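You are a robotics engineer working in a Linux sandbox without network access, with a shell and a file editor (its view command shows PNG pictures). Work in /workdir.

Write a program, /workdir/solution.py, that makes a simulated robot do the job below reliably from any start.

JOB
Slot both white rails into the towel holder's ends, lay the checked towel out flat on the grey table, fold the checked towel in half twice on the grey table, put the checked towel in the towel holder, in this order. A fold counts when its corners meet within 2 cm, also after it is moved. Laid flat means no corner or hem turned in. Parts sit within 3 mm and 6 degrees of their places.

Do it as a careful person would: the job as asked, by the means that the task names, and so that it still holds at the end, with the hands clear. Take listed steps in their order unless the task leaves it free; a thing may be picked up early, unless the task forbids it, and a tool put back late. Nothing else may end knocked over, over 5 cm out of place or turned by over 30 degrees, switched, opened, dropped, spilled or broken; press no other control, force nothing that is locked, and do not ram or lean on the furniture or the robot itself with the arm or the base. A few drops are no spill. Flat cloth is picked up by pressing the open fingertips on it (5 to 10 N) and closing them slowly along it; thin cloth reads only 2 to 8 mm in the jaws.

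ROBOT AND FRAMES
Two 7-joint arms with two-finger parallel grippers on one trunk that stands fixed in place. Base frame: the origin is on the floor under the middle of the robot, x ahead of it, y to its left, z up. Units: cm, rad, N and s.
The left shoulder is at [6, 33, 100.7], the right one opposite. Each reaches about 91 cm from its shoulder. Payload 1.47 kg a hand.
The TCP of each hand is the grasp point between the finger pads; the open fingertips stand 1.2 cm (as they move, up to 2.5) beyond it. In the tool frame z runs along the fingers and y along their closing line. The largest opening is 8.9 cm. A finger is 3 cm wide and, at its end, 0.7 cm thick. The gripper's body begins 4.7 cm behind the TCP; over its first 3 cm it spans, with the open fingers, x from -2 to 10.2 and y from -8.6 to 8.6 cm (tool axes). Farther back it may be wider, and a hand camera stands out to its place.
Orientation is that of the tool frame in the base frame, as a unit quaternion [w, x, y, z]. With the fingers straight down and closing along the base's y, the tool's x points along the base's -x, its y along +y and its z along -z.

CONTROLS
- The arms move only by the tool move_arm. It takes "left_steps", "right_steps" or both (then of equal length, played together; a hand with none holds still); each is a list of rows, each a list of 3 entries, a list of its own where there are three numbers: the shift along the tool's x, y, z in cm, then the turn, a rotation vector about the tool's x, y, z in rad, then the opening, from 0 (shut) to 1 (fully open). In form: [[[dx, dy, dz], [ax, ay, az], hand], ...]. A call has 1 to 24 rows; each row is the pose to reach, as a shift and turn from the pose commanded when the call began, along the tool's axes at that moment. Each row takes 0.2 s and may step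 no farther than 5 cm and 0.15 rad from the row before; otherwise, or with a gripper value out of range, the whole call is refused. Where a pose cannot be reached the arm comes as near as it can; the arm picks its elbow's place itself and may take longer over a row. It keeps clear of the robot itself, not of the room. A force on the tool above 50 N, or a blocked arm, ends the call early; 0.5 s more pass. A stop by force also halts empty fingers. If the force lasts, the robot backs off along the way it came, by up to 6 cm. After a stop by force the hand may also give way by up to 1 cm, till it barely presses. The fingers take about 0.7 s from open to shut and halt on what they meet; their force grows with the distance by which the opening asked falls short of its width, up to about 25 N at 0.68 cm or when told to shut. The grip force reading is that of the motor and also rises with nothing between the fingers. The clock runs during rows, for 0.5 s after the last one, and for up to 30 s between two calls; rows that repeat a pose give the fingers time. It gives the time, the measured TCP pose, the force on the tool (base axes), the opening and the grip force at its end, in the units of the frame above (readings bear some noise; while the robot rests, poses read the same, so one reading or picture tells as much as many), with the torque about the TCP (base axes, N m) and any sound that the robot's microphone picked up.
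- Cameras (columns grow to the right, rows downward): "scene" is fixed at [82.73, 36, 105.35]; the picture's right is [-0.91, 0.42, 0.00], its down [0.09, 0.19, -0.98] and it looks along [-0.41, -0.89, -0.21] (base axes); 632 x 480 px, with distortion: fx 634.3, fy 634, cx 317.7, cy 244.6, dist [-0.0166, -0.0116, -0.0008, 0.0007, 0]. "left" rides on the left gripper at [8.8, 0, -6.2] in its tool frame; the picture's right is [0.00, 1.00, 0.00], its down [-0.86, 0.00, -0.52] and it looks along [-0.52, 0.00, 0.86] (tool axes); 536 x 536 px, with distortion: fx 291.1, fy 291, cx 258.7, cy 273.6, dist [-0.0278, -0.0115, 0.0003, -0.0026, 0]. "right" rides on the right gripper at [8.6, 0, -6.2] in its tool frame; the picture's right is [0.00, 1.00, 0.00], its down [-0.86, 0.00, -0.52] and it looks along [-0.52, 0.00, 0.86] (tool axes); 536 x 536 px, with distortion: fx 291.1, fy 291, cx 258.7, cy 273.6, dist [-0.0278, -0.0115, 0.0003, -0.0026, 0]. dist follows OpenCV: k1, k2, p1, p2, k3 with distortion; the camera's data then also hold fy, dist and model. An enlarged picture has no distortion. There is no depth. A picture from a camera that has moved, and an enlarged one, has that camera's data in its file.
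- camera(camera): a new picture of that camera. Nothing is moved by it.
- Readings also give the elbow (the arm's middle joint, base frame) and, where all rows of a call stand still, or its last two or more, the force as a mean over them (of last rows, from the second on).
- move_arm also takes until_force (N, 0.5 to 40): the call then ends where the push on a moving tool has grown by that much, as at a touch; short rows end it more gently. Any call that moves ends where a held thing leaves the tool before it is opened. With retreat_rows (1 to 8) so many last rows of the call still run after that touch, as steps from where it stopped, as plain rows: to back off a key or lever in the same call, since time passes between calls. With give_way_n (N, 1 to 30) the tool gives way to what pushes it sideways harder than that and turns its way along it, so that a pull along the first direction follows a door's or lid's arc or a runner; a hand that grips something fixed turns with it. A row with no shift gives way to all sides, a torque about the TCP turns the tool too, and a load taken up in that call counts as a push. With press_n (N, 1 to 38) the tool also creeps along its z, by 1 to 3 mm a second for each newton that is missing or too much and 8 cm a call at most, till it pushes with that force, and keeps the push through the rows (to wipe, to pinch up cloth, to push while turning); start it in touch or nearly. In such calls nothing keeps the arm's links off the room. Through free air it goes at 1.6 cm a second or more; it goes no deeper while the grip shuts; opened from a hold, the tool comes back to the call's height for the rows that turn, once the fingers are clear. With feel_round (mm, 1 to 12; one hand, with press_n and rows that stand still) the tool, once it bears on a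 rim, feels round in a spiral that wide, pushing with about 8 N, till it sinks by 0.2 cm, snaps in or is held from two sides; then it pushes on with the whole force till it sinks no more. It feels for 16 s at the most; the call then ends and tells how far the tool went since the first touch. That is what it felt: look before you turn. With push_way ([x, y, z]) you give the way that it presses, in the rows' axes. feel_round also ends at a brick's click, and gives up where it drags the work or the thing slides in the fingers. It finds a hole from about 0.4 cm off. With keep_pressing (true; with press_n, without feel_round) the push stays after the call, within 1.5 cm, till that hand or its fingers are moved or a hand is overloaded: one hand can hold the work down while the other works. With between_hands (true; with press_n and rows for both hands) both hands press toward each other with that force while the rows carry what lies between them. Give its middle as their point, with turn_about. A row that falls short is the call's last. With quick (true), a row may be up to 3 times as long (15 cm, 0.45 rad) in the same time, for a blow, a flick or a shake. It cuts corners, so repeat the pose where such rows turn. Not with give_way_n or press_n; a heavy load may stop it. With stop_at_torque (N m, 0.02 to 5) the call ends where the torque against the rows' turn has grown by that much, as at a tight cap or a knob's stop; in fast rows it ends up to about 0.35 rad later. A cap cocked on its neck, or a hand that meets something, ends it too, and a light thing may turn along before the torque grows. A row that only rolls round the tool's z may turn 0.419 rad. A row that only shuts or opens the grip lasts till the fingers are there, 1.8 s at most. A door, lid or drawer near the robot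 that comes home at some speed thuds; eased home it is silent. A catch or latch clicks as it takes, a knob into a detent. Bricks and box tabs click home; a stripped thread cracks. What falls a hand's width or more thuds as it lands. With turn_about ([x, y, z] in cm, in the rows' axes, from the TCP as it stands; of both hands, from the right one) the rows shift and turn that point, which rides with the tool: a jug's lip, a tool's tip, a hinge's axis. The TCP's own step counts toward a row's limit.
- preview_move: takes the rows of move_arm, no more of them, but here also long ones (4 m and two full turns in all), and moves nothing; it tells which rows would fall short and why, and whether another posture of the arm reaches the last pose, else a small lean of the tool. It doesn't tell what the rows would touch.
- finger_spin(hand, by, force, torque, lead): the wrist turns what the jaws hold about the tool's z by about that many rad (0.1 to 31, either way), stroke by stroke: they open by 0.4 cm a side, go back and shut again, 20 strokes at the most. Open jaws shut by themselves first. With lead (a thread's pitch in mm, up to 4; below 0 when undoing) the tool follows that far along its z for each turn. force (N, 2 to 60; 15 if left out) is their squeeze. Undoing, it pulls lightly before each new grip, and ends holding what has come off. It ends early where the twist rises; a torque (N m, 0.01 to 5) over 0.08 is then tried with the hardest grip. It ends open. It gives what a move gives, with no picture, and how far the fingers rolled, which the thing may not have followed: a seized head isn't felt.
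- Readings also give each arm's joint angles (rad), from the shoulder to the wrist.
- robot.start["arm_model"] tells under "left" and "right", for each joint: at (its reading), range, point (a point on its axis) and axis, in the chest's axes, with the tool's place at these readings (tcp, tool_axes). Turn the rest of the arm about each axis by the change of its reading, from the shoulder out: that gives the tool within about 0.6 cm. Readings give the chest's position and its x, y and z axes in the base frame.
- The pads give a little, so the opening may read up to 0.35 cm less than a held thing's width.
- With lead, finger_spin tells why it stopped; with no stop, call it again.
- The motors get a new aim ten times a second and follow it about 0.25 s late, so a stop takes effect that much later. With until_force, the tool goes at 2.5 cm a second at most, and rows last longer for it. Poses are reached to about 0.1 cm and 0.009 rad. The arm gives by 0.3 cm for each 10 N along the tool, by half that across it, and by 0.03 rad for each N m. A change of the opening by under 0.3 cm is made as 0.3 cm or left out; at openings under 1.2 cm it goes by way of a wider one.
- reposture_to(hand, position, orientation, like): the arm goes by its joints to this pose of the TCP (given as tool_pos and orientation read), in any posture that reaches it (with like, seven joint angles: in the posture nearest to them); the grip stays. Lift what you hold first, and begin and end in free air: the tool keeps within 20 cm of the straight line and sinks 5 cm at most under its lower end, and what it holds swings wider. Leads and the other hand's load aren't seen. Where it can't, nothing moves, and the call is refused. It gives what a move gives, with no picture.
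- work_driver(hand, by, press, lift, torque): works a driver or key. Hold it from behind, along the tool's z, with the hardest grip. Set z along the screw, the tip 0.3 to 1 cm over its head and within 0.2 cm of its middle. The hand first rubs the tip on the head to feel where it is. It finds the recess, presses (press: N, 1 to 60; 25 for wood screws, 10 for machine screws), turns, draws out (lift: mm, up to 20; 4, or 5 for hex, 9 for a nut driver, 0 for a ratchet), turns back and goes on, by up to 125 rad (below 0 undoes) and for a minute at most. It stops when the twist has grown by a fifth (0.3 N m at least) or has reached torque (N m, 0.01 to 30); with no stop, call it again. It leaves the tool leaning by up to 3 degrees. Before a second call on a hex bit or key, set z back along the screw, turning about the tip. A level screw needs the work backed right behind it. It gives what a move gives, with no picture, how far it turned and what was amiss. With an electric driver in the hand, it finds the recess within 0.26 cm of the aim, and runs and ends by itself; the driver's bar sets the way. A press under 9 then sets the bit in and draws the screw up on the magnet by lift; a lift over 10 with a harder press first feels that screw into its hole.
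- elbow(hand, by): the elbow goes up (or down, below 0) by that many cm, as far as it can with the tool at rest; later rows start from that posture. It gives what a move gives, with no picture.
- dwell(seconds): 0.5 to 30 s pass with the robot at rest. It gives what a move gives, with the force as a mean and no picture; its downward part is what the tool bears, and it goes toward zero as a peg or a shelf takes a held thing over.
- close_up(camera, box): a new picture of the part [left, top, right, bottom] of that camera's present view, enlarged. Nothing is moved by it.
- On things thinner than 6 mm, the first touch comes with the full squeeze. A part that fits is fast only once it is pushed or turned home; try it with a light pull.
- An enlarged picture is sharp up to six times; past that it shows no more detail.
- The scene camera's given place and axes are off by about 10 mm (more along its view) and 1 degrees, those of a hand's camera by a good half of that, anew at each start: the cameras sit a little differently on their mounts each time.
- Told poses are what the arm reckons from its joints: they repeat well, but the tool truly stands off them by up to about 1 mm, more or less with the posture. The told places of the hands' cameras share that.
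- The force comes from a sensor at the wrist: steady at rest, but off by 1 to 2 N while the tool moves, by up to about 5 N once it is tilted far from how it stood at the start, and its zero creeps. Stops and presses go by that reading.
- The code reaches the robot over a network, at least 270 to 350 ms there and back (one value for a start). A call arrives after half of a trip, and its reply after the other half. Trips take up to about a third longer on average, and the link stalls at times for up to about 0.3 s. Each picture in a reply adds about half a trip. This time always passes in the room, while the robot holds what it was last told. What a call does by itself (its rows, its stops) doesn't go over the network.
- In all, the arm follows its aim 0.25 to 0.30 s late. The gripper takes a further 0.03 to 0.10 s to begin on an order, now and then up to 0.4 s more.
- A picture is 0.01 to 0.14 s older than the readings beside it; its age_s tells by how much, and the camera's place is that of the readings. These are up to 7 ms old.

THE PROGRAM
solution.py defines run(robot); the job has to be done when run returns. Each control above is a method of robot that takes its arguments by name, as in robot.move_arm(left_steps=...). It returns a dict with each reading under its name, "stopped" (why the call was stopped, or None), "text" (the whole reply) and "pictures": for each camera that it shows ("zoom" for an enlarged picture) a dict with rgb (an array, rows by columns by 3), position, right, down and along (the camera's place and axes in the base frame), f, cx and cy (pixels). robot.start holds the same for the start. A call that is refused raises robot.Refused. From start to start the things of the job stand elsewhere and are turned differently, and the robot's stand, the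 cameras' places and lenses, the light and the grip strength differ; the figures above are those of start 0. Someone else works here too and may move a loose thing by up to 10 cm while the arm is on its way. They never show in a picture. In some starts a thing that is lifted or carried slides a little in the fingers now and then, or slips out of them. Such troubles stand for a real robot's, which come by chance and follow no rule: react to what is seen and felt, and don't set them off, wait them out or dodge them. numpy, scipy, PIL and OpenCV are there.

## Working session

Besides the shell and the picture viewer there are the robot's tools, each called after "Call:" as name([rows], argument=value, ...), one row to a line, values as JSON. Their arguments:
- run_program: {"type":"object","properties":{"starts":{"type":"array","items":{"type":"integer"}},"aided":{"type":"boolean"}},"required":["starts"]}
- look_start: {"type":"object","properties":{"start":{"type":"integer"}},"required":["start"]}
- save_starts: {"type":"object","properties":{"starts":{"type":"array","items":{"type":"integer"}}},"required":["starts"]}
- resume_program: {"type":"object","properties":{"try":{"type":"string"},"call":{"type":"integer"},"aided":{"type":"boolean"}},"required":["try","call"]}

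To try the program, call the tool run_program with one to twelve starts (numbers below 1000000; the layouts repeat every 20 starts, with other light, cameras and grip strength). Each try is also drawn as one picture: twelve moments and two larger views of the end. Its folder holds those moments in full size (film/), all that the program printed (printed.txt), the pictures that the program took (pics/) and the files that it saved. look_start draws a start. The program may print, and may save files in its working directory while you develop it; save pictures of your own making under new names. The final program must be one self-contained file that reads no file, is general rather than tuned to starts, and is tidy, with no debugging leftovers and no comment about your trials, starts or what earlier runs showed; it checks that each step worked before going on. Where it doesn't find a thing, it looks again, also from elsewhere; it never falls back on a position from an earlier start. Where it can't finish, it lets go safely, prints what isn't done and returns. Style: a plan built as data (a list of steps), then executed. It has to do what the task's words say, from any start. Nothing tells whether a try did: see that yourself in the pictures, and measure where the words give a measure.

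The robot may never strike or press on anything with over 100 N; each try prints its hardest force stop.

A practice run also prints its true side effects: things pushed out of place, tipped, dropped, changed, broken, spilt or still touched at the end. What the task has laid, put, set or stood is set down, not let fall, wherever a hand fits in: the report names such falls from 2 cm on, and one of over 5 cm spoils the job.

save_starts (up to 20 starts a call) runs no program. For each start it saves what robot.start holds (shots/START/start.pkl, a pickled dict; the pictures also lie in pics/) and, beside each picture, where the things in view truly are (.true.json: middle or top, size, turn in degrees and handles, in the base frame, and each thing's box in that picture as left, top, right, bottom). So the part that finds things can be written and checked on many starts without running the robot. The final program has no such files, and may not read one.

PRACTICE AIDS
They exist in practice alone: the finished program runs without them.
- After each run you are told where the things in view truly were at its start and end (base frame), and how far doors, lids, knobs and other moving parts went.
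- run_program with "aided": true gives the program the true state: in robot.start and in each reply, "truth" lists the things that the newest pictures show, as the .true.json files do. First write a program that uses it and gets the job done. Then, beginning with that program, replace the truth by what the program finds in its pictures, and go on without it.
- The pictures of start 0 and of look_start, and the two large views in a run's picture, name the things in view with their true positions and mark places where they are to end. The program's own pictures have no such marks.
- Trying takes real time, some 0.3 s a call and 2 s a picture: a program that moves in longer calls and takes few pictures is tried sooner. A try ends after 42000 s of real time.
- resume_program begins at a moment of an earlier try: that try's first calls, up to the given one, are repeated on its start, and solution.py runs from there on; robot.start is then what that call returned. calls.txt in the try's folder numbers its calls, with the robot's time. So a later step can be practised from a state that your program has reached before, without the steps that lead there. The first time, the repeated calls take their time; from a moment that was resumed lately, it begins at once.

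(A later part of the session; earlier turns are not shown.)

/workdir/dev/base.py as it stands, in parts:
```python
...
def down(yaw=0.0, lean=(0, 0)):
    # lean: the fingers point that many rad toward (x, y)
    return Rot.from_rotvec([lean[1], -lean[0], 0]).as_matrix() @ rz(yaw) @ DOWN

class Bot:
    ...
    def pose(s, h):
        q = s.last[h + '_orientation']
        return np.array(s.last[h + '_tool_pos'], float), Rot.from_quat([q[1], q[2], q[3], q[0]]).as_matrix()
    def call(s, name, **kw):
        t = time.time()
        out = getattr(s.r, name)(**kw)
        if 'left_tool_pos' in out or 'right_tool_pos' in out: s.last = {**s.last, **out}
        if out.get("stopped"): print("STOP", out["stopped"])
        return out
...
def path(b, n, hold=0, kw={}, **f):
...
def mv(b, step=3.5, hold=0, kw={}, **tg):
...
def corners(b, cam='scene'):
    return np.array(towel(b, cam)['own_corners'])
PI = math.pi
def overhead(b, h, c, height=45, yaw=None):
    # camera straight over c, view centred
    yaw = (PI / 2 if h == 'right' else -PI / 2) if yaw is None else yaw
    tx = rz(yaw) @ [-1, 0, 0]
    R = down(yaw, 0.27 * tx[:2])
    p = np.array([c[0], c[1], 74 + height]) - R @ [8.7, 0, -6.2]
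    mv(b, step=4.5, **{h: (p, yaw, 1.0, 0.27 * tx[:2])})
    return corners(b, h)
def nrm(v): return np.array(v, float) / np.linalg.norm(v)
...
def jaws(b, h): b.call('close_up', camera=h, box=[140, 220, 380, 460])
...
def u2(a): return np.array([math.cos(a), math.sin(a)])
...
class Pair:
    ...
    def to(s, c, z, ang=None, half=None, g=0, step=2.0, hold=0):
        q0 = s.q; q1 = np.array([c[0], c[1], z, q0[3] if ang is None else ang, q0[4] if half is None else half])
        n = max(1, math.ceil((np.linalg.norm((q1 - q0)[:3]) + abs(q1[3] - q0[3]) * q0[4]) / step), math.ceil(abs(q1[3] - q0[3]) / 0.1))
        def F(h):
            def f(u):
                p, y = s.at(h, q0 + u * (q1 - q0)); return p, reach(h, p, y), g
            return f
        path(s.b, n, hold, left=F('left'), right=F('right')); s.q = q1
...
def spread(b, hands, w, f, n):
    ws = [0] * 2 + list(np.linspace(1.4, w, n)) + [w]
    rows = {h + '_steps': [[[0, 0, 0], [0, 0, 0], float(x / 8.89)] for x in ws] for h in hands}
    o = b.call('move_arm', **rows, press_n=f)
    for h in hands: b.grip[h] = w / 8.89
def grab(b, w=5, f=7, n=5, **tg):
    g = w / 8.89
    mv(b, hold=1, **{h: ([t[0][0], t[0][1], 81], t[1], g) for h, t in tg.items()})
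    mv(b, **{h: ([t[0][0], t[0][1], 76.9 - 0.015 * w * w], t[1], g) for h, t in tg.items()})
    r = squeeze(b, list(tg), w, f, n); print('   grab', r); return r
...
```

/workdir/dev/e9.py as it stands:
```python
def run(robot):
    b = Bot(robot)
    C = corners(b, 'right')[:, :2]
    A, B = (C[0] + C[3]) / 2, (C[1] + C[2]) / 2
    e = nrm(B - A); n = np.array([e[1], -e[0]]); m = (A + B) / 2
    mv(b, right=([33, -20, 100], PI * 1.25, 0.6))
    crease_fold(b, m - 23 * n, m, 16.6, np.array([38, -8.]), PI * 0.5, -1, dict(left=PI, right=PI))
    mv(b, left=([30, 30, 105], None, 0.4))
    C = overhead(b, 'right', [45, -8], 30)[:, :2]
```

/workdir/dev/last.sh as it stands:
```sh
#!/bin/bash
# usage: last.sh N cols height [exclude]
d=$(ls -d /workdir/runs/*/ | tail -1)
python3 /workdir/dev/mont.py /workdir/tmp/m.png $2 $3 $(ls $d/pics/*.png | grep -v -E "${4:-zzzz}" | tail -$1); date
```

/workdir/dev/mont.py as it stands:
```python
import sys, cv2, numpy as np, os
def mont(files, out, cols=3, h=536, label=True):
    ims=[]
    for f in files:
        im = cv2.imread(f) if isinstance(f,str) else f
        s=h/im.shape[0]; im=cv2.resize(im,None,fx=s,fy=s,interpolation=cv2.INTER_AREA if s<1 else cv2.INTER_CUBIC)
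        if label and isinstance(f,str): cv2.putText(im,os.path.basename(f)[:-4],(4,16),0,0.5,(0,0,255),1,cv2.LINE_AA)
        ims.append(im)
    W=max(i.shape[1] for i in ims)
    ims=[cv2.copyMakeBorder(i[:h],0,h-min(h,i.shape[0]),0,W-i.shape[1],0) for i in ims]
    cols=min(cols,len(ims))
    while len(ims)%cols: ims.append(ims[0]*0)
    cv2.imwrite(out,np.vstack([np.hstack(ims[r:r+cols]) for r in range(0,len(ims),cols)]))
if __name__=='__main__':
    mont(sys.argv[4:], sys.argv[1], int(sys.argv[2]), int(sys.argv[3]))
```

Call:
resume_program(try="015_start4", call=127, aided=true)

```text
start 4: the program ran to its end; ended at 324 s after 19 calls; force stops 0; side effects: none; picture: runs/017_start4/film.png
truly, at the start (base frame, cm): towel holder middle [43.1, -46.6, 76.5], turned 74.0 degrees; white rail middle [42.1, -50.1, 76.9], turned 164.0 degrees; white rail middle [44.1, -43.1, 76.9], turned 164.0 degrees; checked towel middle [46.0, -5.1, 76.3], its own corners [[36.2, -6.8, 74.1], [42.9, -14.6, 74.9], [59.2, 3.3, 74.1], [40.2, -8.6, 78.7]], 18% lying open; grey table top [58.5, -18.0, 74.0], turned 90.0 degrees; towel holder top [43.1, -46.6, 74.8], turned 74.0 degrees; teal t-shirt middle [60.6, -76.8, 77.6], its own corners (two of the hem, then the upper outer ends) [[62.0, -85.0, 74.6], [60.2, -78.1, 74.5], [71.0, -72.1, 74.5], [53.2, -82.5, 74.5]], the middle of its top edge [63.1, -69.0, 75.0], 19% lying open
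truly, at the end (base frame, cm): towel holder middle [43.1, -46.6, 76.5], turned 74.0 degrees; white rail middle [42.1, -50.1, 76.9], turned 164.0 degrees; white rail middle [44.1, -43.1, 76.9], turned 164.0 degrees; checked towel middle [45.9, -10.4, 75.2], its own corners [[56.0, -7.9, 74.4], [51.7, -5.0, 74.9], [51.5, 3.7, 74.4], [51.6, 1.8, 74.1]], 27% lying open; grey table top [58.5, -18.0, 74.0], turned 90.0 degrees
    TOWEL {'own_corners': [[64.8, -9.0, 74.1], [41.1, 14.6, 74.1], [41.4, 15.8, 74.1], [65.0, -8.0, 74.4]], 'lies_open': 0.51, 'top_z': 75.8}
   grab {'right': (0.36, 2.8, 76.65, 7.0), 'left': (0.44, 2.8, 76.74, 7.3)}
0.24 0.28
    TOWEL {'own_corners': [[58.6, -6.8, 74.7], [58.6, -8.2, 74.1], [59.5, 3.5, 75.6], [60.6, 2.8, 76.0]], 'lies_open': 0.12, 'top_z': 92.4}
    TOWEL {'own_corners': [[58.9, -6.6, 74.5], [57.9, -5.7, 75.1], [55.7, 3.5, 74.1], [57.4, 2.2, 74.1]], 'lies_open': 0.18, 'top_z': 86.8}
    TOWEL {'own_corners': [[56.0, -8.0, 74.4], [51.6, -5.1, 75.0], [51.4, 3.6, 74.8], [51.6, 1.8, 74.1]], 'lies_open': 0.26, 'top_z': 78.2}
    TOWEL {'own_corners': [[56.0, -7.9, 74.4], [51.7, -5.0, 74.9], [51.5, 3.7, 74.4], [51.6, 1.8, 74.1]], 'lies_open': 0.27, 'top_z': 78.1}
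```

```bash
cd /workdir && bash dev/last.sh 6 3 480
```

```text
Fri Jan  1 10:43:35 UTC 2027
```

View /workdir/tmp/m.png

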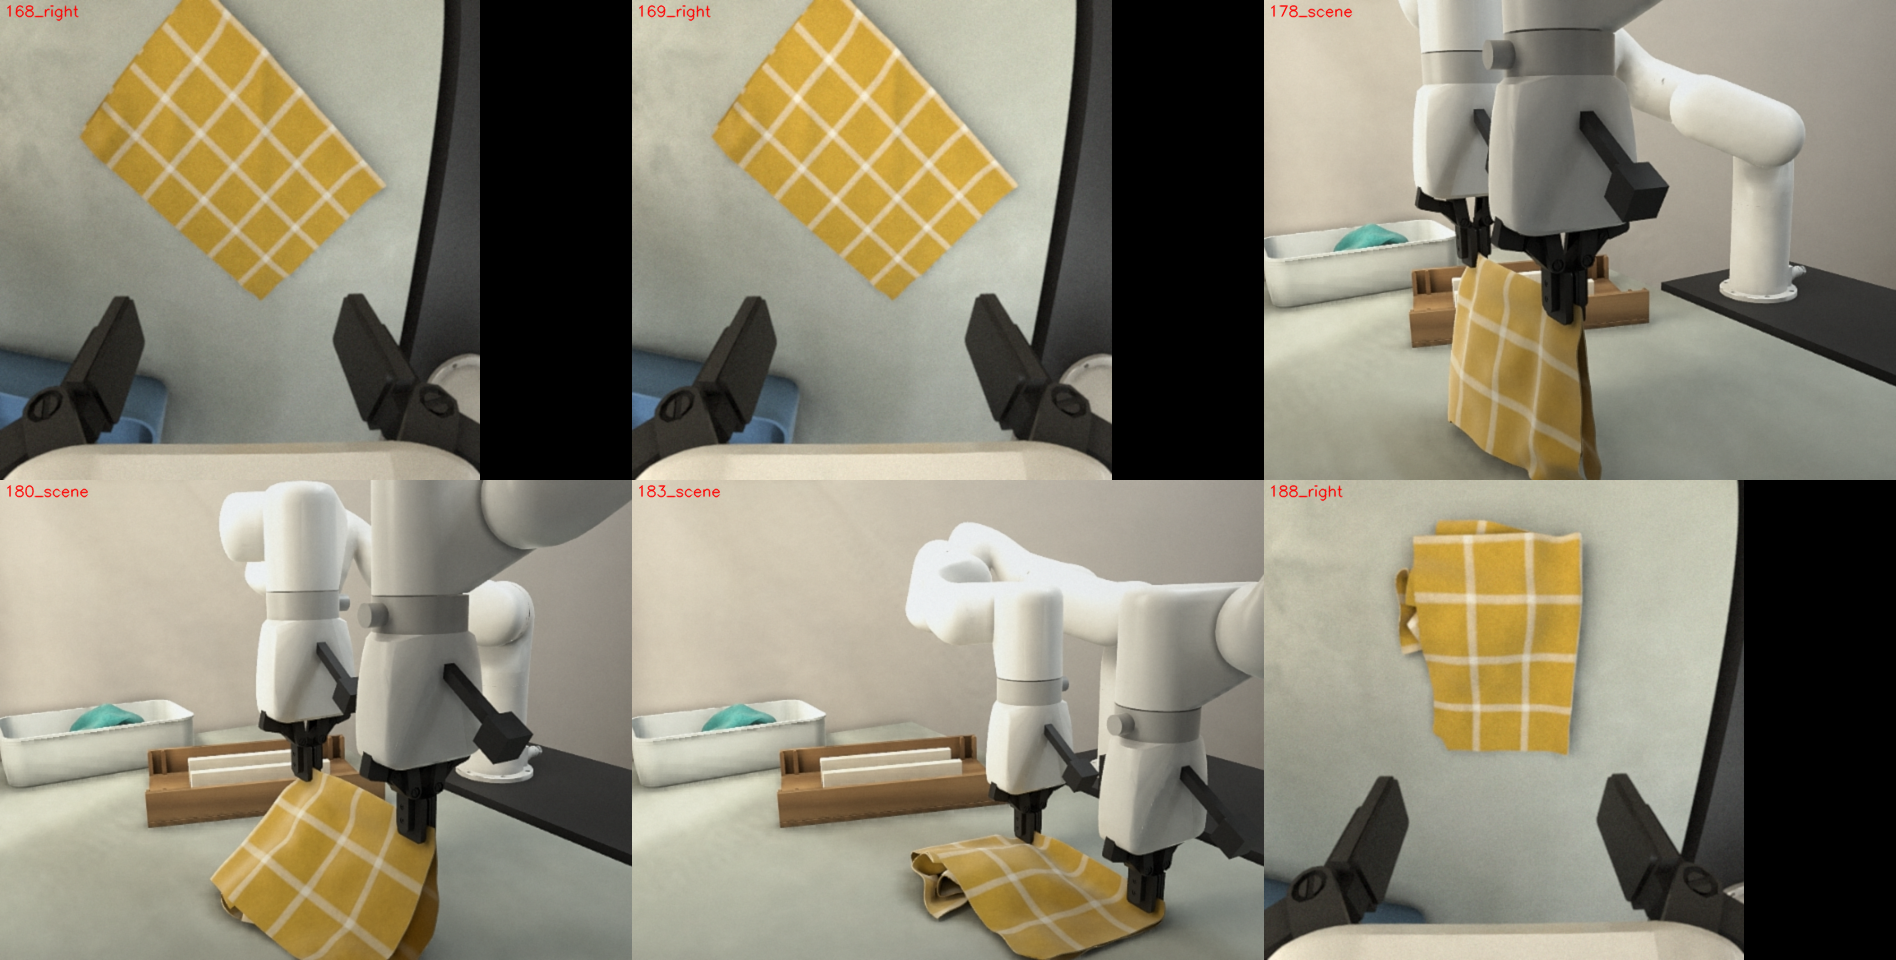

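```bash
cd /workdir && ls runs/017_start4 runs/017_start4/film; tail -22 runs/017_start4/calls.txt | cut -c1-400
```

```text
runs/017_start4:
calls.txt
film
film.png
pics
printed.txt
solution.py

runs/017_start4/film:
00_275s.png
01_275s.png
02_297s.png
03_297s.png
04_303s.png
05_303s.png
06_306s.png
07_306s.png
08_311s.png
09_311s.png
10_324s.png
11_324s.png
125 272.9 s move_arm
126 275.4 s move_arm
127 275.7 s camera
128 276.2 s camera
129 280.8 s move_arm
130 284.9 s move_arm
131 286.8 s move_arm
132 288.0 s move_arm
133 296.7 s move_arm
134 299.0 s move_arm
135 303.1 s move_arm
136 303.4 s camera
137 305.8 s move_arm
138 306.1 s camera
139 308.7 s move_arm
140 310.6 s move_arm
141 310.9 s camera
142 312.7 s move_arm
143 314.4 s move_arm
144 317.4 s move_arm
145 323.1 s move_arm
146 323.4 s camera
```

```bash
cd /workdir && cat >> dev/base.py <<'E'
def wf(b, tag=''): print('   ', tag, 't', b.last['t'], [(b.last[h + '_gripper_width'], b.last[h + '_finger_force']) for h in ('right', 'left')])
def crease_fold(b, A, B, drop, c_end, ang_end, way, off, w=5, inset=2.0, f=7, n=5):
    e = nrm(B - A); ang = math.atan2(e[1], e[0]); half = np.linalg.norm(B - A) / 2 - inset; c = (A + B) / 2
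    mv(b, right=([*(c - (half + 6) * e), 92], ang + off['right'], w / 8.89), left=([*(c + (half + 6) * e), 92], ang + off['left'], w / 8.89))
    grab(b, w=w, f=f, n=n, right=(c - half * e, ang + off['right']), left=(c + half * e, ang + off['left'])); wf(b); jaws(b, 'left')
    P = Pair(b, c, ang, half, off)
    top = 76.5 + drop - min(w / 2, 2.5)
    P.to(c, 80); wf(b); jaws(b, 'left')
    P.to(c, 86); wf(b); jaws(b, 'left'); corners(b)
    P.to(c, top + 4.5, step=2.5); wf(b); corners(b)
    d = way * u2(ang_end - PI / 2); L = drop - 2.5
    P.to(c_end - (L + 9) * d, top + 4.5, ang_end, hold=4); corners(b); wf(b)
    P.to(c_end - (L + 7) * d, top + 2)
    P.to(c_end - (L - 2) * d, top - 3, step=2); corners(b)
    P.to(c_end - 3 * d, 78.5, step=2); P.to(c_end, 77.5, step=1); corners(b)
    P.to(c_end, 77.5, g=0.3, hold=2); P.to(c_end, 90, g=0.3, step=4)
E
sed -i 's/dict(left=PI, right=PI))/dict(left=PI, right=PI), w=8, n=8)/' dev/e9.py; cat dev/base.py dev/e9.py > solution.py
```

```text
(no output)
```

Call:
resume_program(try="015_start4", call=127, aided=true)

```text
start 4: the program ran to its end; ended at 331 s after 27 calls; force stops 0; side effects: none; picture: runs/018_start4/film.png
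truly, at the start (base frame, cm): towel holder middle [43.1, -46.6, 76.5], turned 74.0 degrees; white rail middle [42.1, -50.1, 76.9], turned 164.0 degrees; white rail middle [44.1, -43.1, 76.9], turned 164.0 degrees; checked towel middle [46.0, -5.1, 76.3], its own corners [[36.2, -6.8, 74.1], [42.9, -14.6, 74.9], [59.2, 3.3, 74.1], [40.2, -8.6, 78.7]], 18% lying open; grey table top [58.5, -18.0, 74.0], turned 90.0 degrees; towel holder top [43.1, -46.6, 74.8], turned 74.0 degrees; teal t-shirt middle [60.6, -76.8, 77.6], its own corners (two of the hem, then the upper outer ends) [[62.0, -85.0, 74.6], [60.2, -78.1, 74.5], [71.0, -72.1, 74.5], [53.2, -82.5, 74.5]], the middle of its top edge [63.1, -69.0, 75.0], 19% lying open
truly, at the end (base frame, cm): towel holder middle [43.1, -46.6, 76.5], turned 74.0 degrees; white rail middle [42.1, -50.1, 76.9], turned 164.0 degrees; white rail middle [44.1, -43.1, 76.9], turned 164.0 degrees; checked towel middle [43.1, -7.8, 74.4], its own corners [[53.2, 2.7, 74.1], [50.8, 2.3, 74.1], [49.7, 3.7, 74.1], [51.6, 3.4, 74.5]], 28% lying open; grey table top [58.5, -18.0, 74.0], turned 90.0 degrees
    TOWEL {'own_corners': [[64.8, -9.0, 74.1], [41.1, 14.6, 74.1], [41.4, 15.8, 74.1], [65.0, -8.0, 74.4]], 'lies_open': 0.51, 'top_z': 75.8}
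   grab {'right': (1.32, 24.5, 76.75, 7.2), 'left': (0.4, 28.2, 76.75, 7.1)}
     t 297.5 [(1.32, 24.5), (0.4, 28.2)]
    left [51.47, 1.92, 79.5] want [51.66  1.94 80.  ] F [-1.5, -1.7, -0.3] w 0.4
    right [38.17, -11.56, 79.64] want [ 38.21 -11.48  80.  ] F [2.0, 2.5, -0.6] w 1.2
     t 299.3 [(1.2, 21.8), (0.4, 27.7)]
    left [51.58, 1.89, 85.99] want [51.66  1.94 86.  ] F [-2.0, -2.1, -0.2] w 0.4
    right [38.1, -11.49, 86.09] want [ 38.21 -11.48  86.  ] F [2.7, 2.9, -0.8] w 1.2
     t 301.3 [(1.2, 21.9), (0.4, 28.1)]
    TOWEL {'own_corners': [[59.0, -3.1, 74.1], [48.1, 8.2, 74.1], [48.6, 9.1, 74.2], [58.6, -1.4, 74.4]], 'lies_open': 0.26, 'top_z': 86.7}
    right [38.29, -11.49, 95.08] want [ 38.21 -11.48  95.1 ] F [2.5, 2.8, -0.8] w 1.12
     t 303.9 [(1.12, 19.0), (0.4, 28.1)]
    TOWEL {'own_corners': [[52.5, 3.1, 77.5], [52.6, 3.0, 79.0], [52.0, 5.6, 79.4], [53.5, 3.0, 79.4]], 'lies_open': 0.08, 'top_z': 95.8}
    right [61.01, -17.56, 94.92] want [ 61.1 -17.5  95.1] F [0.4, 3.1, -0.9] w 0.36
    TOWEL {'own_corners': [[61.6, 3.4, 77.7], [61.7, 3.2, 79.2], [60.5, 4.4, 79.5], [62.3, 4.0, 79.7]], 'lies_open': 0.06, 'top_z': 95.9}
     t 308.5 [(0.36, 27.9), (0.4, 28.2)]
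    TOWEL {'own_corners': [[58.0, 3.4, 74.1], [54.9, 2.8, 74.1], [53.3, 4.3, 74.1], [56.7, 4.0, 74.5]], 'lies_open': 0.14, 'top_z': 88.3}
    left [38.07, 1.42, 77.79] want [38.   1.5 77.5] F [1.3, -0.4, 3.7] w 0.44
    right [38.16, -17.37, 77.84] want [ 38.  -17.5  77.5] F [2.3, 2.0, 8.1] w 0.36
    TOWEL {'own_corners': [[53.0, 2.7, 74.1], [50.7, 2.4, 74.1], [49.6, 3.7, 74.1], [51.5, 3.4, 74.6]], 'lies_open': 0.24, 'top_z': 78.4}
    TOWEL {'own_corners': [[53.2, 2.7, 74.1], [50.8, 2.3, 74.1], [49.7, 3.7, 74.1], [51.6, 3.4, 74.5]], 'lies_open': 0.28, 'top_z': 76.9}
```

```bash
cd /workdir && bash dev/last.sh 9 3 400
```

```text
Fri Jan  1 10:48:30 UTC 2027
```

View /workdir/tmp/m.png

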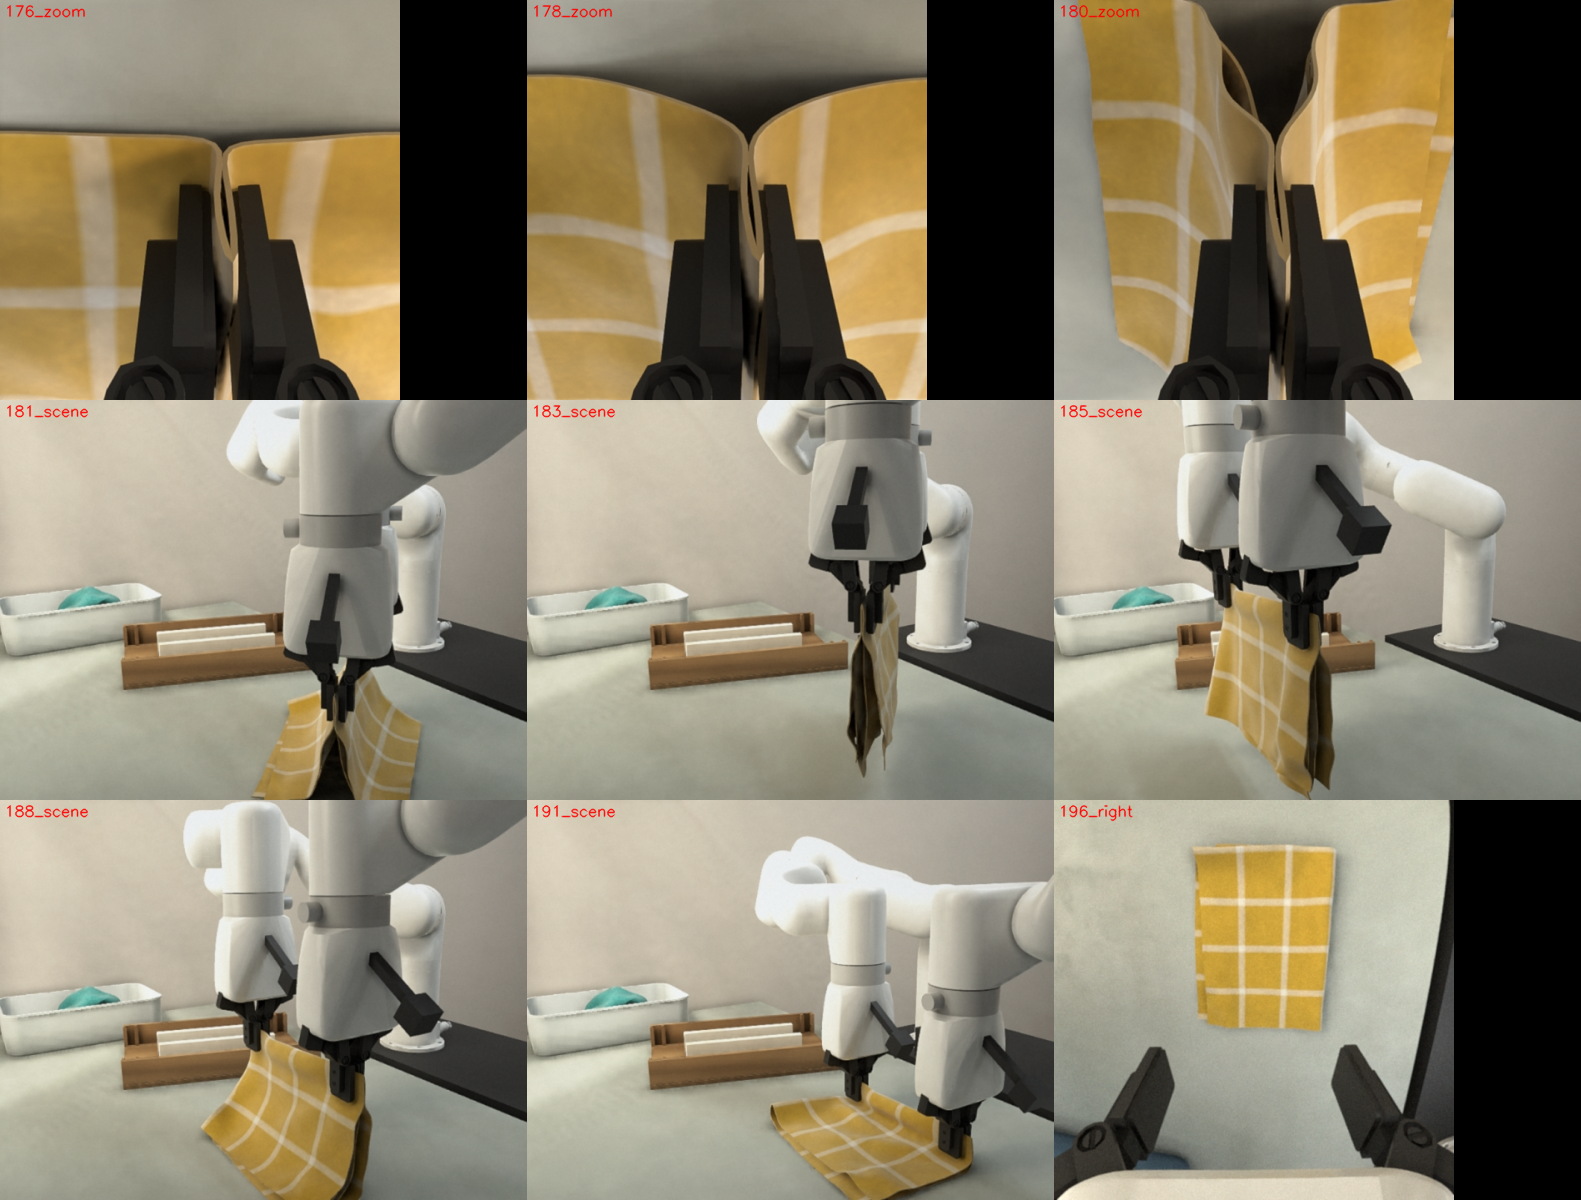

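```bash
cd /workdir && tail -3 runs/018_start4/calls.txt
cat >> dev/base.py <<'E'
def rel(C):
    C = np.array(C); D = [np.linalg.norm(C[i] - C[j]) for i, j in ((0, 3), (1, 2), (0, 1), (3, 2), (0, 2), (1, 3))]
    print('    REL', np.round(C - C.mean(0), 1).tolist(), np.round(D, 1)); return C
E
cat > dev/e10.py <<'E'
def run(robot):
    b = Bot(robot)
    rel(corners(b, 'right'))
    c = np.array([43.7, -7.8]); y = PI * 1.5; w = 8.8
    mv(b, right=([*c, 90], y, 1))
    grab(b, w=w, f=7, n=8, right=(c, y)); wf(b); rel(corners(b)); jaws(b, 'right')
    mv(b, right=([*c, 90], y, 0), step=2, hold=2); wf(b); rel(corners(b)); jaws(b, 'right')
    c2 = c + [0, -8]
    mv(b, right=([*c2, 90], y, 0), step=2)
    mv(b, right=([*c2, 80], y, 0), step=1.5); rel(corners(b))
    mv(b, right=([*c2, 77.3], y, 0), step=1); rel(corners(b)); print(b.last['right_wrist_force'])
    spread(b, ['right'], w, 4, 8)
    mv(b, right=([*c2, 85], y, 1)); rel(corners(b))
    rel(overhead(b, 'right', c2, 30))
E
cat dev/base.py dev/e10.py > solution.py
```

```text
152 325.0 s move_arm
153 330.8 s move_arm
154 331.1 s camera
```

Call:
resume_program(try="018_start4", call=154, aided=true)

```text
start 4: the program ran to its end; ended at 371 s after 20 calls; force stops 0; side effects: none; picture: runs/019_start4/film.png
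truly, at the start (base frame, cm): towel holder middle [43.1, -46.6, 76.5], turned 74.0 degrees; white rail middle [42.1, -50.1, 76.9], turned 164.0 degrees; white rail middle [44.1, -43.1, 76.9], turned 164.0 degrees; checked towel middle [46.0, -5.1, 76.3], its own corners [[36.2, -6.8, 74.1], [42.9, -14.6, 74.9], [59.2, 3.3, 74.1], [40.2, -8.6, 78.7]], 18% lying open; grey table top [58.5, -18.0, 74.0], turned 90.0 degrees; towel holder top [43.1, -46.6, 74.8], turned 74.0 degrees; teal t-shirt middle [60.6, -76.8, 77.6], its own corners (two of the hem, then the upper outer ends) [[62.0, -85.0, 74.6], [60.2, -78.1, 74.5], [71.0, -72.1, 74.5], [53.2, -82.5, 74.5]], the middle of its top edge [63.1, -69.0, 75.0], 19% lying open
truly, at the end (base frame, cm): towel holder middle [43.1, -46.6, 76.5], turned 74.0 degrees; white rail middle [42.1, -50.1, 76.9], turned 164.0 degrees; white rail middle [44.1, -43.1, 76.9], turned 164.0 degrees; checked towel middle [47.4, -13.5, 75.3], its own corners [[51.8, -1.8, 74.3], [49.2, -3.9, 74.3], [47.5, 1.7, 74.1], [50.3, -9.8, 77.1]], 23% lying open; grey table top [58.5, -18.0, 74.0], turned 90.0 degrees
    TOWEL {'own_corners': [[53.2, 2.7, 74.1], [50.8, 2.3, 74.1], [49.7, 3.7, 74.1], [51.6, 3.4, 74.5]], 'lies_open': 0.28, 'top_z': 76.9}
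    REL [[1.9, -0.3, -0.1], [-0.5, -0.7, -0.1], [-1.6, 0.7, -0.1], [0.3, 0.4, 0.3]] [1.8 1.8 2.4 2.  3.6 1.4]
   grab {'right': (1.12, 28.0, 76.84, 8.2)}
     t 346.1 [(1.12, 28.0), (3.52, 0.0)]
    TOWEL {'own_corners': [[51.8, 1.2, 74.1], [49.5, 1.4, 74.1], [48.9, 3.2, 74.1], [50.6, 2.0, 74.5]], 'lies_open': 0.2, 'top_z': 77.8}
    REL [[1.6, -0.8, -0.1], [-0.7, -0.6, -0.1], [-1.3, 1.3, -0.1], [0.4, 0.1, 0.3]] [1.5 1.9 2.3 2.1 3.5 1.3]
     t 350.2 [(0.68, 24.7), (3.52, 0.1)]
    TOWEL {'own_corners': [[50.2, -0.4, 74.1], [48.3, -1.3, 74.3], [49.6, 3.9, 74.1], [46.5, -3.9, 78.4]], 'lies_open': 0.16, 'top_z': 90.6}
    REL [[1.6, 0.0, -1.1], [-0.4, -0.9, -0.9], [1.0, 4.3, -1.1], [-2.1, -3.5, 3.2]] [6.7 5.4 2.1 9.4 4.3 5.2]
    TOWEL {'own_corners': [[48.7, -2.2, 74.3], [45.8, -4.0, 74.3], [44.4, 1.6, 74.1], [46.8, -9.9, 77.8]], 'lies_open': 0.21, 'top_z': 81.0}
    REL [[2.3, 1.4, -0.8], [-0.6, -0.4, -0.8], [-2.0, 5.2, -1.0], [0.4, -6.3, 2.7]] [ 8.7  5.8  3.4 12.3  5.7  6.9]
    TOWEL {'own_corners': [[48.8, -2.2, 74.5], [45.9, -4.0, 74.3], [44.5, 1.6, 74.1], [47.2, -10.4, 77.4]], 'lies_open': 0.21, 'top_z': 78.9}
    REL [[2.2, 1.5, -0.6], [-0.7, -0.2, -0.8], [-2.1, 5.4, -1.0], [0.6, -6.6, 2.3]] [ 8.8  5.8  3.4 12.7  5.8  7.2]
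[0.4, 0.7, 1.9]
    TOWEL {'own_corners': [[51.8, -1.8, 74.3], [49.2, -3.9, 74.3], [47.5, 1.7, 74.1], [50.3, -9.8, 77.1]], 'lies_open': 0.23, 'top_z': 79.1}
    REL [[2.1, 1.6, -0.6], [-0.5, -0.4, -0.6], [-2.2, 5.2, -0.8], [0.6, -6.4, 2.2]] [ 8.6  5.9  3.3 12.2  5.5  6.6]
    TOWEL {'own_corners': [[51.8, -1.8, 74.3], [49.2, -3.9, 74.3], [47.5, 1.7, 74.1], [50.3, -9.8, 77.1]], 'lies_open': 0.23, 'top_z': 79.1}
    REL [[2.1, 1.6, -0.6], [-0.5, -0.4, -0.6], [-2.2, 5.2, -0.8], [0.6, -6.4, 2.2]] [ 8.6  5.9  3.3 12.2  5.5  6.6]
```

```bash
cd /workdir && bash dev/last.sh 8 4 360
```

```text
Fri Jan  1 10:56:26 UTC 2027
```

View /workdir/tmp/m.png

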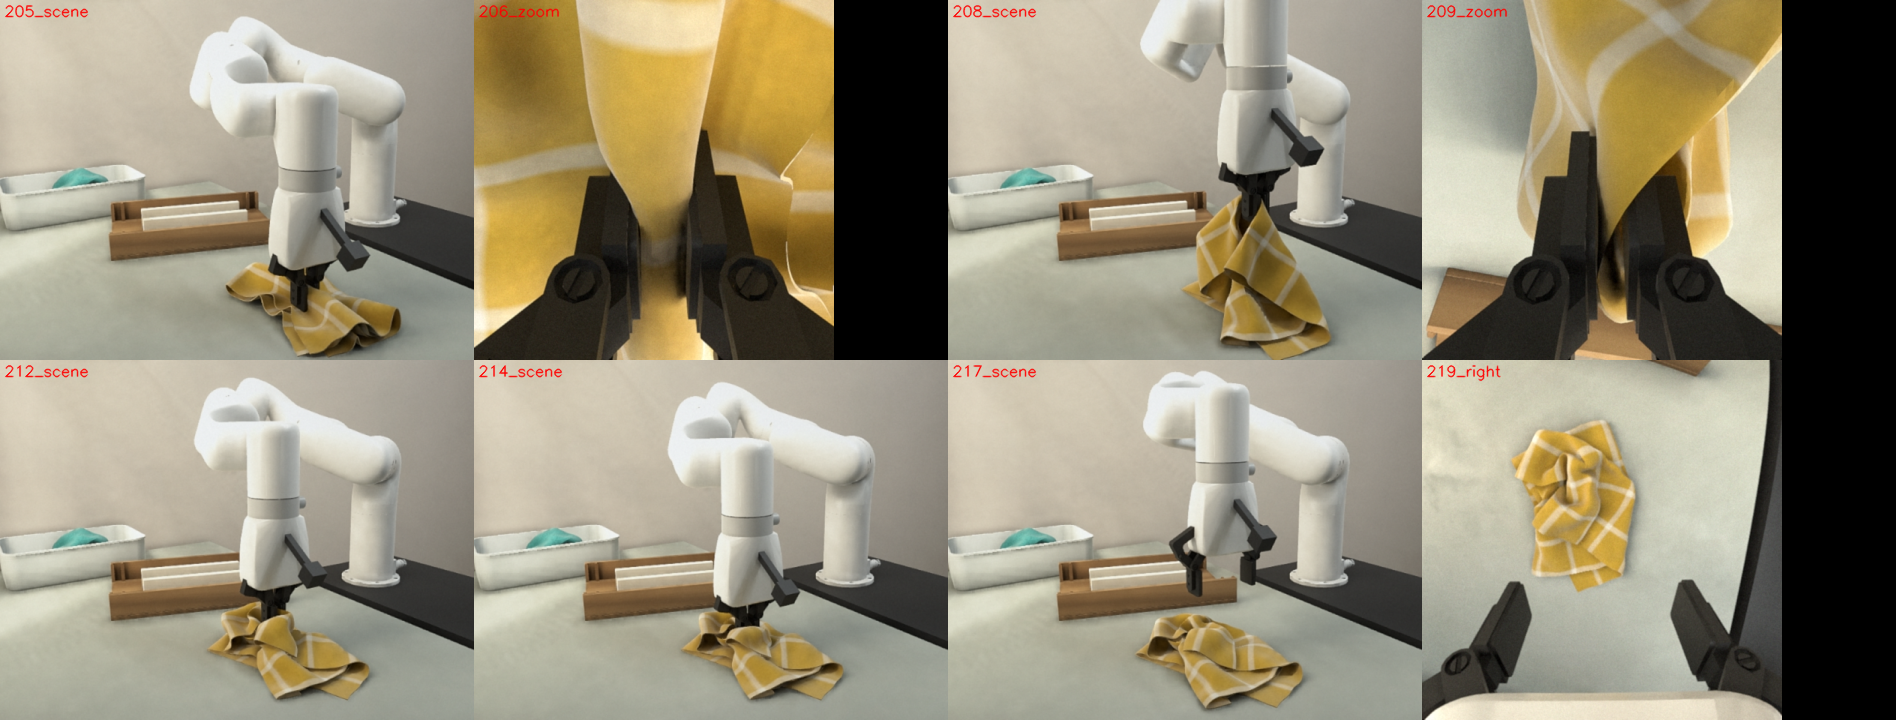

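```bash
cd /workdir
cat >> dev/base.py <<'E'
def scoop(b, h, edge, inward, yaw, depth=5.5, gap=1.5, tilt=0.06, f=7, n=10, keep=1.0):
    # inner finger stays at edge + depth*inward, outer one scrapes in
    inward = nrm(inward); w = depth + gap; g = w / 8.89
    c = np.array(edge) + (depth - w / 2) * inward
    lean = tilt * inward      # fingers point inward -> outer finger is lower
    mv(b, hold=1, **{h: ([*c, 82], yaw, g, lean)})
    mv(b, step=2, **{h: ([*c, 77.2 - 0.015 * w * w], yaw, g, lean)})
    b.call('move_arm', **{h + '_steps': [[[0, 0, 0], [0, 0, 0], g]] * 4}, press_n=f); print('   pressed', b.last[h + '_tool_pos'], b.last[h + '_wrist_force'], b.last[h + '_torque']); jaws(b, h)
    R = b.pose(h)[1]; ws = list(np.linspace(w, 1.4, n + 1)[1:]) + [0] * 3
    rows = [[(R.T @ [*(inward * keep * (w - max(x, 0.8)) / 2), 0.015 * (w * w - x * x)]).tolist(), [0, 0, 0], float(x / 8.89)] for x in ws]
    b.call('move_arm', **{h + '_steps': rows}, press_n=f); b.grip[h] = 0
    print('   scoop', b.last[h + '_tool_pos'], b.last[h + '_wrist_force']); wf(b)
E
python3 - <<'E'
import sys; sys.path.insert(0,'/workdir/dev')
from base import *
R=down(PI,(0,-0.06)); print(R.round(3), 'finger at +y lower?', (R@[0,3.5,0]).round(2), (R@[0,-3.5,0]).round(2))
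E
cat > dev/e10.py <<'E'
def run(robot):
    b = Bot(robot)
    rel(corners(b, 'right'))
    y = PI
    mv(b, right=([44, 0, 90], y, 1))
    scoop(b, 'right', [44, 3.0], [0, -1], y); rel(corners(b)); jaws(b, 'right')
    c = b.pose('right')[0][:2]
    mv(b, right=([*(c + [0, -4]), 86], y, 0), step=2, hold=2); wf(b); rel(corners(b)); jaws(b, 'right')
    mv(b, right=([*(c + [0, -16]), 101], y, 0), step=2, hold=4); wf(b); rel(corners(b)); jaws(b, 'right')
E
cat dev/base.py dev/e10.py > solution.py
```

```text
[[ 1.    -0.     0.   ]
 [-0.    -0.998 -0.06 ]
 [ 0.     0.06  -0.998]] finger at +y lower? [-0.   -3.49  0.21] [ 0.    3.49 -0.21]
```

Call:
resume_program(try="018_start4", call=154, aided=true)

```text
start 4: the program ran to its end; ended at 353 s after 15 calls; force stops 0; side effects: glass towel is still touched; picture: runs/020_start4/film.png
truly, at the start (base frame, cm): towel holder middle [43.1, -46.6, 76.5], turned 74.0 degrees; white rail middle [42.1, -50.1, 76.9], turned 164.0 degrees; white rail middle [44.1, -43.1, 76.9], turned 164.0 degrees; checked towel middle [46.0, -5.1, 76.3], its own corners [[36.2, -6.8, 74.1], [42.9, -14.6, 74.9], [59.2, 3.3, 74.1], [40.2, -8.6, 78.7]], 18% lying open; grey table top [58.5, -18.0, 74.0], turned 90.0 degrees; towel holder top [43.1, -46.6, 74.8], turned 74.0 degrees; teal t-shirt middle [60.6, -76.8, 77.6], its own corners (two of the hem, then the upper outer ends) [[62.0, -85.0, 74.6], [60.2, -78.1, 74.5], [71.0, -72.1, 74.5], [53.2, -82.5, 74.5]], the middle of its top edge [63.1, -69.0, 75.0], 19% lying open
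truly, at the end (base frame, cm): towel holder middle [43.1, -46.6, 76.5], turned 74.0 degrees; white rail middle [42.1, -50.1, 76.9], turned 164.0 degrees; white rail middle [44.1, -43.1, 76.9], turned 164.0 degrees; checked towel middle [43.6, -18.2, 91.2], its own corners [[52.0, -15.5, 98.0], [49.5, -16.5, 99.5], [49.3, -16.4, 97.9], [50.8, -15.6, 99.3]], 8% lying open; grey table top [58.5, -18.0, 74.0], turned 90.0 degrees; towel holder top [43.1, -46.6, 74.8], turned 74.0 degrees
    TOWEL {'own_corners': [[53.2, 2.7, 74.1], [50.8, 2.3, 74.1], [49.7, 3.7, 74.1], [51.6, 3.4, 74.5]], 'lies_open': 0.28, 'top_z': 76.9}
    REL [[1.9, -0.3, -0.1], [-0.5, -0.7, -0.1], [-1.6, 0.7, -0.1], [0.3, 0.4, 0.3]] [1.8 1.8 2.4 2.  3.6 1.4]
   pressed [44.04, 1.13, 75.96] [-1.0, 0.0, 8.2] [-0.04, 0.09, 0.01]
   scoop [44.05, -1.87, 76.75] [0.2, 2.4, 6.0]
     t 343.8 [(1.32, 27.4), (3.56, 0.0)]
    TOWEL {'own_corners': [[51.2, 1.8, 75.3], [49.0, -0.1, 76.2], [49.3, 0.1, 74.8], [50.3, 1.6, 76.2]], 'lies_open': 0.23, 'top_z': 77.6}
    REL [[1.2, 1.0, -0.3], [-1.0, -1.0, 0.6], [-0.7, -0.8, -0.8], [0.3, 0.8, 0.6]] [1.3 1.4 3.  2.3 2.6 2.1]
    right [44.08, -6.18, 85.57] want [44.05 -5.87 86.  ] F [0.2, 0.6, -0.9] w 0.84
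     t 347.2 [(0.84, 25.1), (3.56, 0.1)]
    TOWEL {'own_corners': [[52.0, -3.9, 82.6], [49.6, -4.8, 84.1], [49.3, -4.7, 82.5], [50.8, -3.9, 83.9]], 'lies_open': 0.18, 'top_z': 86.3}
    REL [[1.6, 0.4, -0.7], [-0.8, -0.5, 0.8], [-1.1, -0.4, -0.8], [0.4, 0.4, 0.6]] [1.8 1.6 3.  2.2 2.8 1.5]
     t 351.9 [(0.84, 25.4), (3.56, 0.3)]
    TOWEL {'own_corners': [[51.9, -15.5, 98.0], [49.5, -16.5, 99.5], [49.3, -16.4, 97.9], [50.8, -15.6, 99.3]], 'lies_open': 0.08, 'top_z': 101.7}
    REL [[1.5, 0.5, -0.7], [-0.9, -0.5, 0.8], [-1.1, -0.4, -0.8], [0.4, 0.4, 0.6]] [1.7 1.6 3.  2.2 2.8 1.6]
```

```bash
cd /workdir && bash dev/last.sh 7 4 360
```

```text
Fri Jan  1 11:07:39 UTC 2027
```

View /workdir/tmp/m.png

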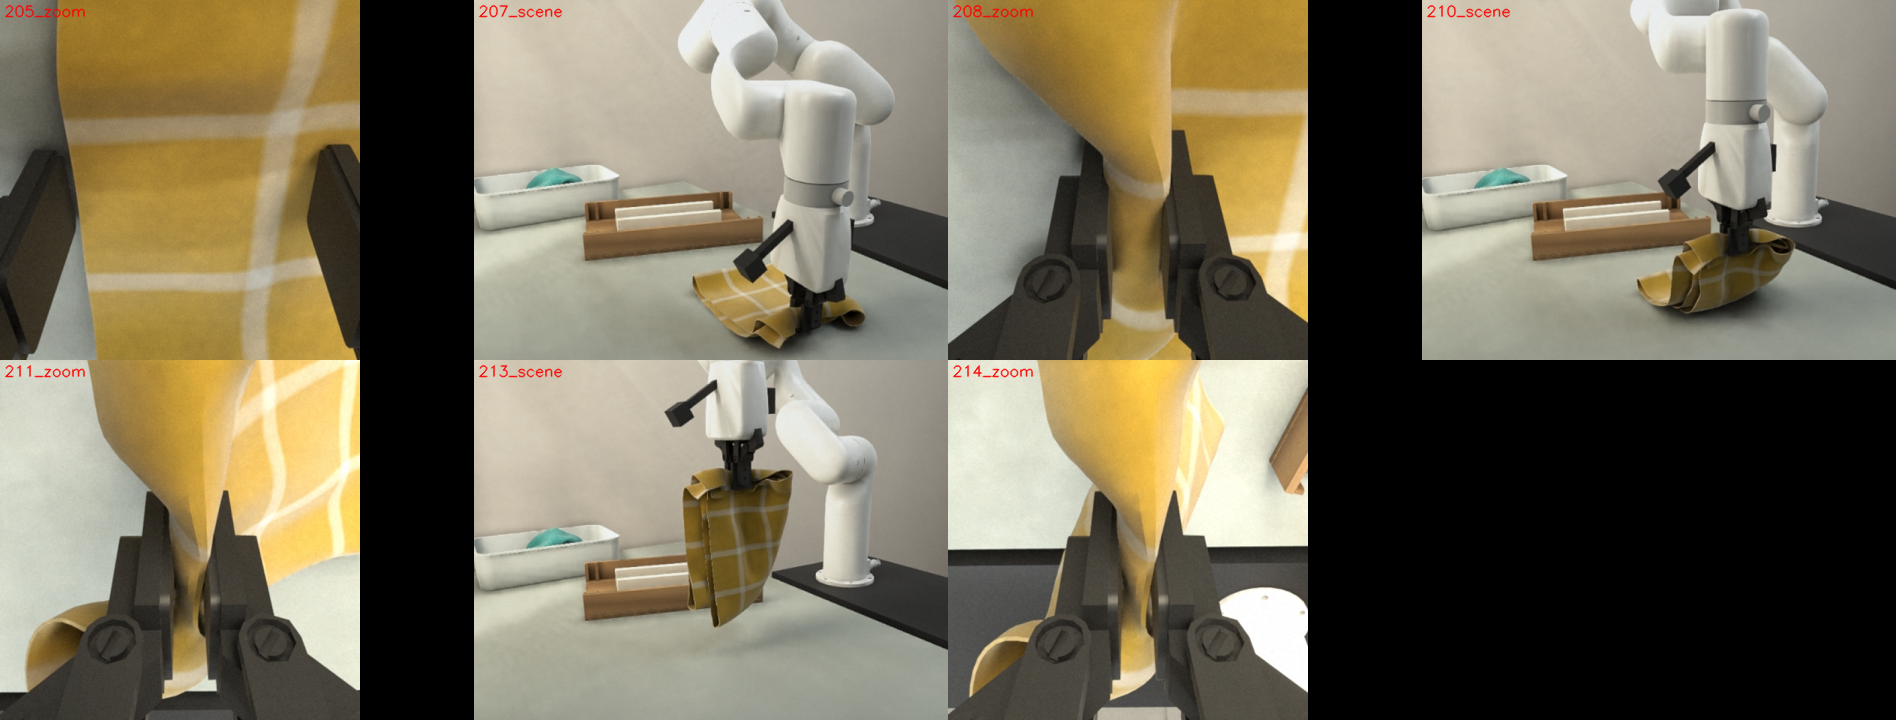

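```bash
cd /workdir && tail -2 runs/020_start4/calls.txt
cat >> dev/base.py <<'E'
def unscoop(b, h, inward, w=7, f=3, n=6, tilt=0.0):
    inward = nrm(inward); R = b.pose(h)[1]; ws = list(np.linspace(1.5, w, n)) + [w]
    rows = [[(R.T @ [*(-inward * (x - 0.8) / 2), -0.015 * x * x * 0.6]).tolist(), [0, 0, 0], float(x / 8.89)] for x in ws]
    b.call('move_arm', **{h + '_steps': rows}); b.grip[h] = w / 8.89
E
cat > dev/e11.py <<'E'
def run(robot):
    b = Bot(robot)
    y = PI; x = 44
    mv(b, right=([x, -19, 96], y, 0), step=2)
    mv(b, right=([x, -12, 91], y, 0), step=2); rel(corners(b))
    mv(b, right=([x, -3, 81], y, 0), step=2); rel(corners(b))
    mv(b, right=([x, 1, 77.3], y, 0), step=1.5); rel(corners(b)); print(b.last['right_wrist_force'])
    unscoop(b, 'right', [0, -1], 8); rel(corners(b)); jaws(b, 'right')
    p = b.pose('right')[0]
    mv(b, right=([*p[:2], 86], y, 8 / 8.89)); rel(corners(b))
    rel(overhead(b, 'right', [44, -5], 30))
E
cat dev/base.py dev/e11.py > solution.py
```

```text
168 352.2 s camera
169 352.7 s close_up
```

Call:
resume_program(try="020_start4", call=169, aided=true)

```text
start 4: the program ran to its end; ended at 372 s after 14 calls; force stops 0; side effects: none; picture: runs/021_start4/film.png
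truly, at the start (base frame, cm): towel holder middle [43.1, -46.6, 76.5], turned 74.0 degrees; white rail middle [42.1, -50.1, 76.9], turned 164.0 degrees; white rail middle [44.1, -43.1, 76.9], turned 164.0 degrees; checked towel middle [46.0, -5.1, 76.3], its own corners [[36.2, -6.8, 74.1], [42.9, -14.6, 74.9], [59.2, 3.3, 74.1], [40.2, -8.6, 78.7]], 18% lying open; grey table top [58.5, -18.0, 74.0], turned 90.0 degrees; towel holder top [43.1, -46.6, 74.8], turned 74.0 degrees; teal t-shirt middle [60.6, -76.8, 77.6], its own corners (two of the hem, then the upper outer ends) [[62.0, -85.0, 74.6], [60.2, -78.1, 74.5], [71.0, -72.1, 74.5], [53.2, -82.5, 74.5]], the middle of its top edge [63.1, -69.0, 75.0], 19% lying open
truly, at the end (base frame, cm): towel holder middle [43.1, -46.6, 76.5], turned 74.0 degrees; white rail middle [42.1, -50.1, 76.9], turned 164.0 degrees; white rail middle [44.1, -43.1, 76.9], turned 164.0 degrees; checked towel middle [43.1, -5.8, 74.7], its own corners [[52.1, 5.7, 74.1], [50.0, 3.8, 74.5], [48.7, 4.0, 74.3], [50.4, 6.0, 74.2]], 26% lying open; grey table top [58.5, -18.0, 74.0], turned 90.0 degrees; towel holder top [43.1, -46.6, 74.8], turned 74.0 degrees
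    TOWEL {'own_corners': [[52.0, -9.8, 88.0], [49.6, -10.7, 89.5], [49.2, -10.5, 87.8], [50.8, -9.9, 89.3]], 'lies_open': 0.12, 'top_z': 91.7}
    REL [[1.6, 0.4, -0.7], [-0.8, -0.5, 0.8], [-1.2, -0.3, -0.9], [0.4, 0.3, 0.6]] [1.8 1.8 3.  2.3 2.9 1.5]
    TOWEL {'own_corners': [[52.0, -0.7, 78.0], [49.5, -1.7, 79.5], [48.2, -0.7, 77.6], [50.7, -0.8, 79.3]], 'lies_open': 0.22, 'top_z': 81.7}
    REL [[1.9, 0.3, -0.6], [-0.6, -0.7, 0.9], [-1.9, 0.3, -1.0], [0.6, 0.2, 0.7]] [1.8 2.5 3.1 3.  3.8 1.5]
    TOWEL {'own_corners': [[52.0, 3.5, 75.0], [49.4, 2.4, 76.0], [47.8, 3.3, 74.5], [50.5, 3.6, 75.8]], 'lies_open': 0.23, 'top_z': 78.1}
    REL [[2.1, 0.3, -0.3], [-0.5, -0.8, 0.7], [-2.1, 0.1, -0.8], [0.6, 0.4, 0.5]] [1.7 2.4 3.  3.  4.2 1.6]
[0.0, 0.3, 0.2]
    TOWEL {'own_corners': [[52.1, 5.7, 74.1], [50.0, 3.8, 74.5], [48.8, 4.0, 74.3], [50.4, 6.0, 74.1]], 'lies_open': 0.26, 'top_z': 77.2}
    REL [[1.8, 0.8, -0.2], [-0.3, -1.1, 0.2], [-1.5, -0.9, 0.0], [0.1, 1.1, -0.2]] [1.7 1.2 2.9 2.6 3.7 2.3]
    TOWEL {'own_corners': [[52.1, 5.7, 74.1], [50.0, 3.8, 74.5], [48.7, 4.0, 74.3], [50.4, 6.0, 74.2]], 'lies_open': 0.26, 'top_z': 77.1}
    REL [[1.8, 0.8, -0.2], [-0.3, -1.1, 0.2], [-1.6, -0.9, 0.0], [0.1, 1.1, -0.1]] [1.7 1.3 2.9 2.6 3.8 2.3]
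    TOWEL {'own_corners': [[52.1, 5.7, 74.1], [50.0, 3.8, 74.5], [48.7, 4.0, 74.3], [50.4, 6.0, 74.2]], 'lies_open': 0.26, 'top_z': 77.1}
    REL [[1.8, 0.8, -0.2], [-0.3, -1.1, 0.2], [-1.6, -0.9, 0.0], [0.1, 1.1, -0.1]] [1.7 1.3 2.9 2.6 3.8 2.3]
```

```bash
cd /workdir && bash dev/last.sh 7 4 360
```

```text
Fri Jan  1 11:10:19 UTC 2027
```

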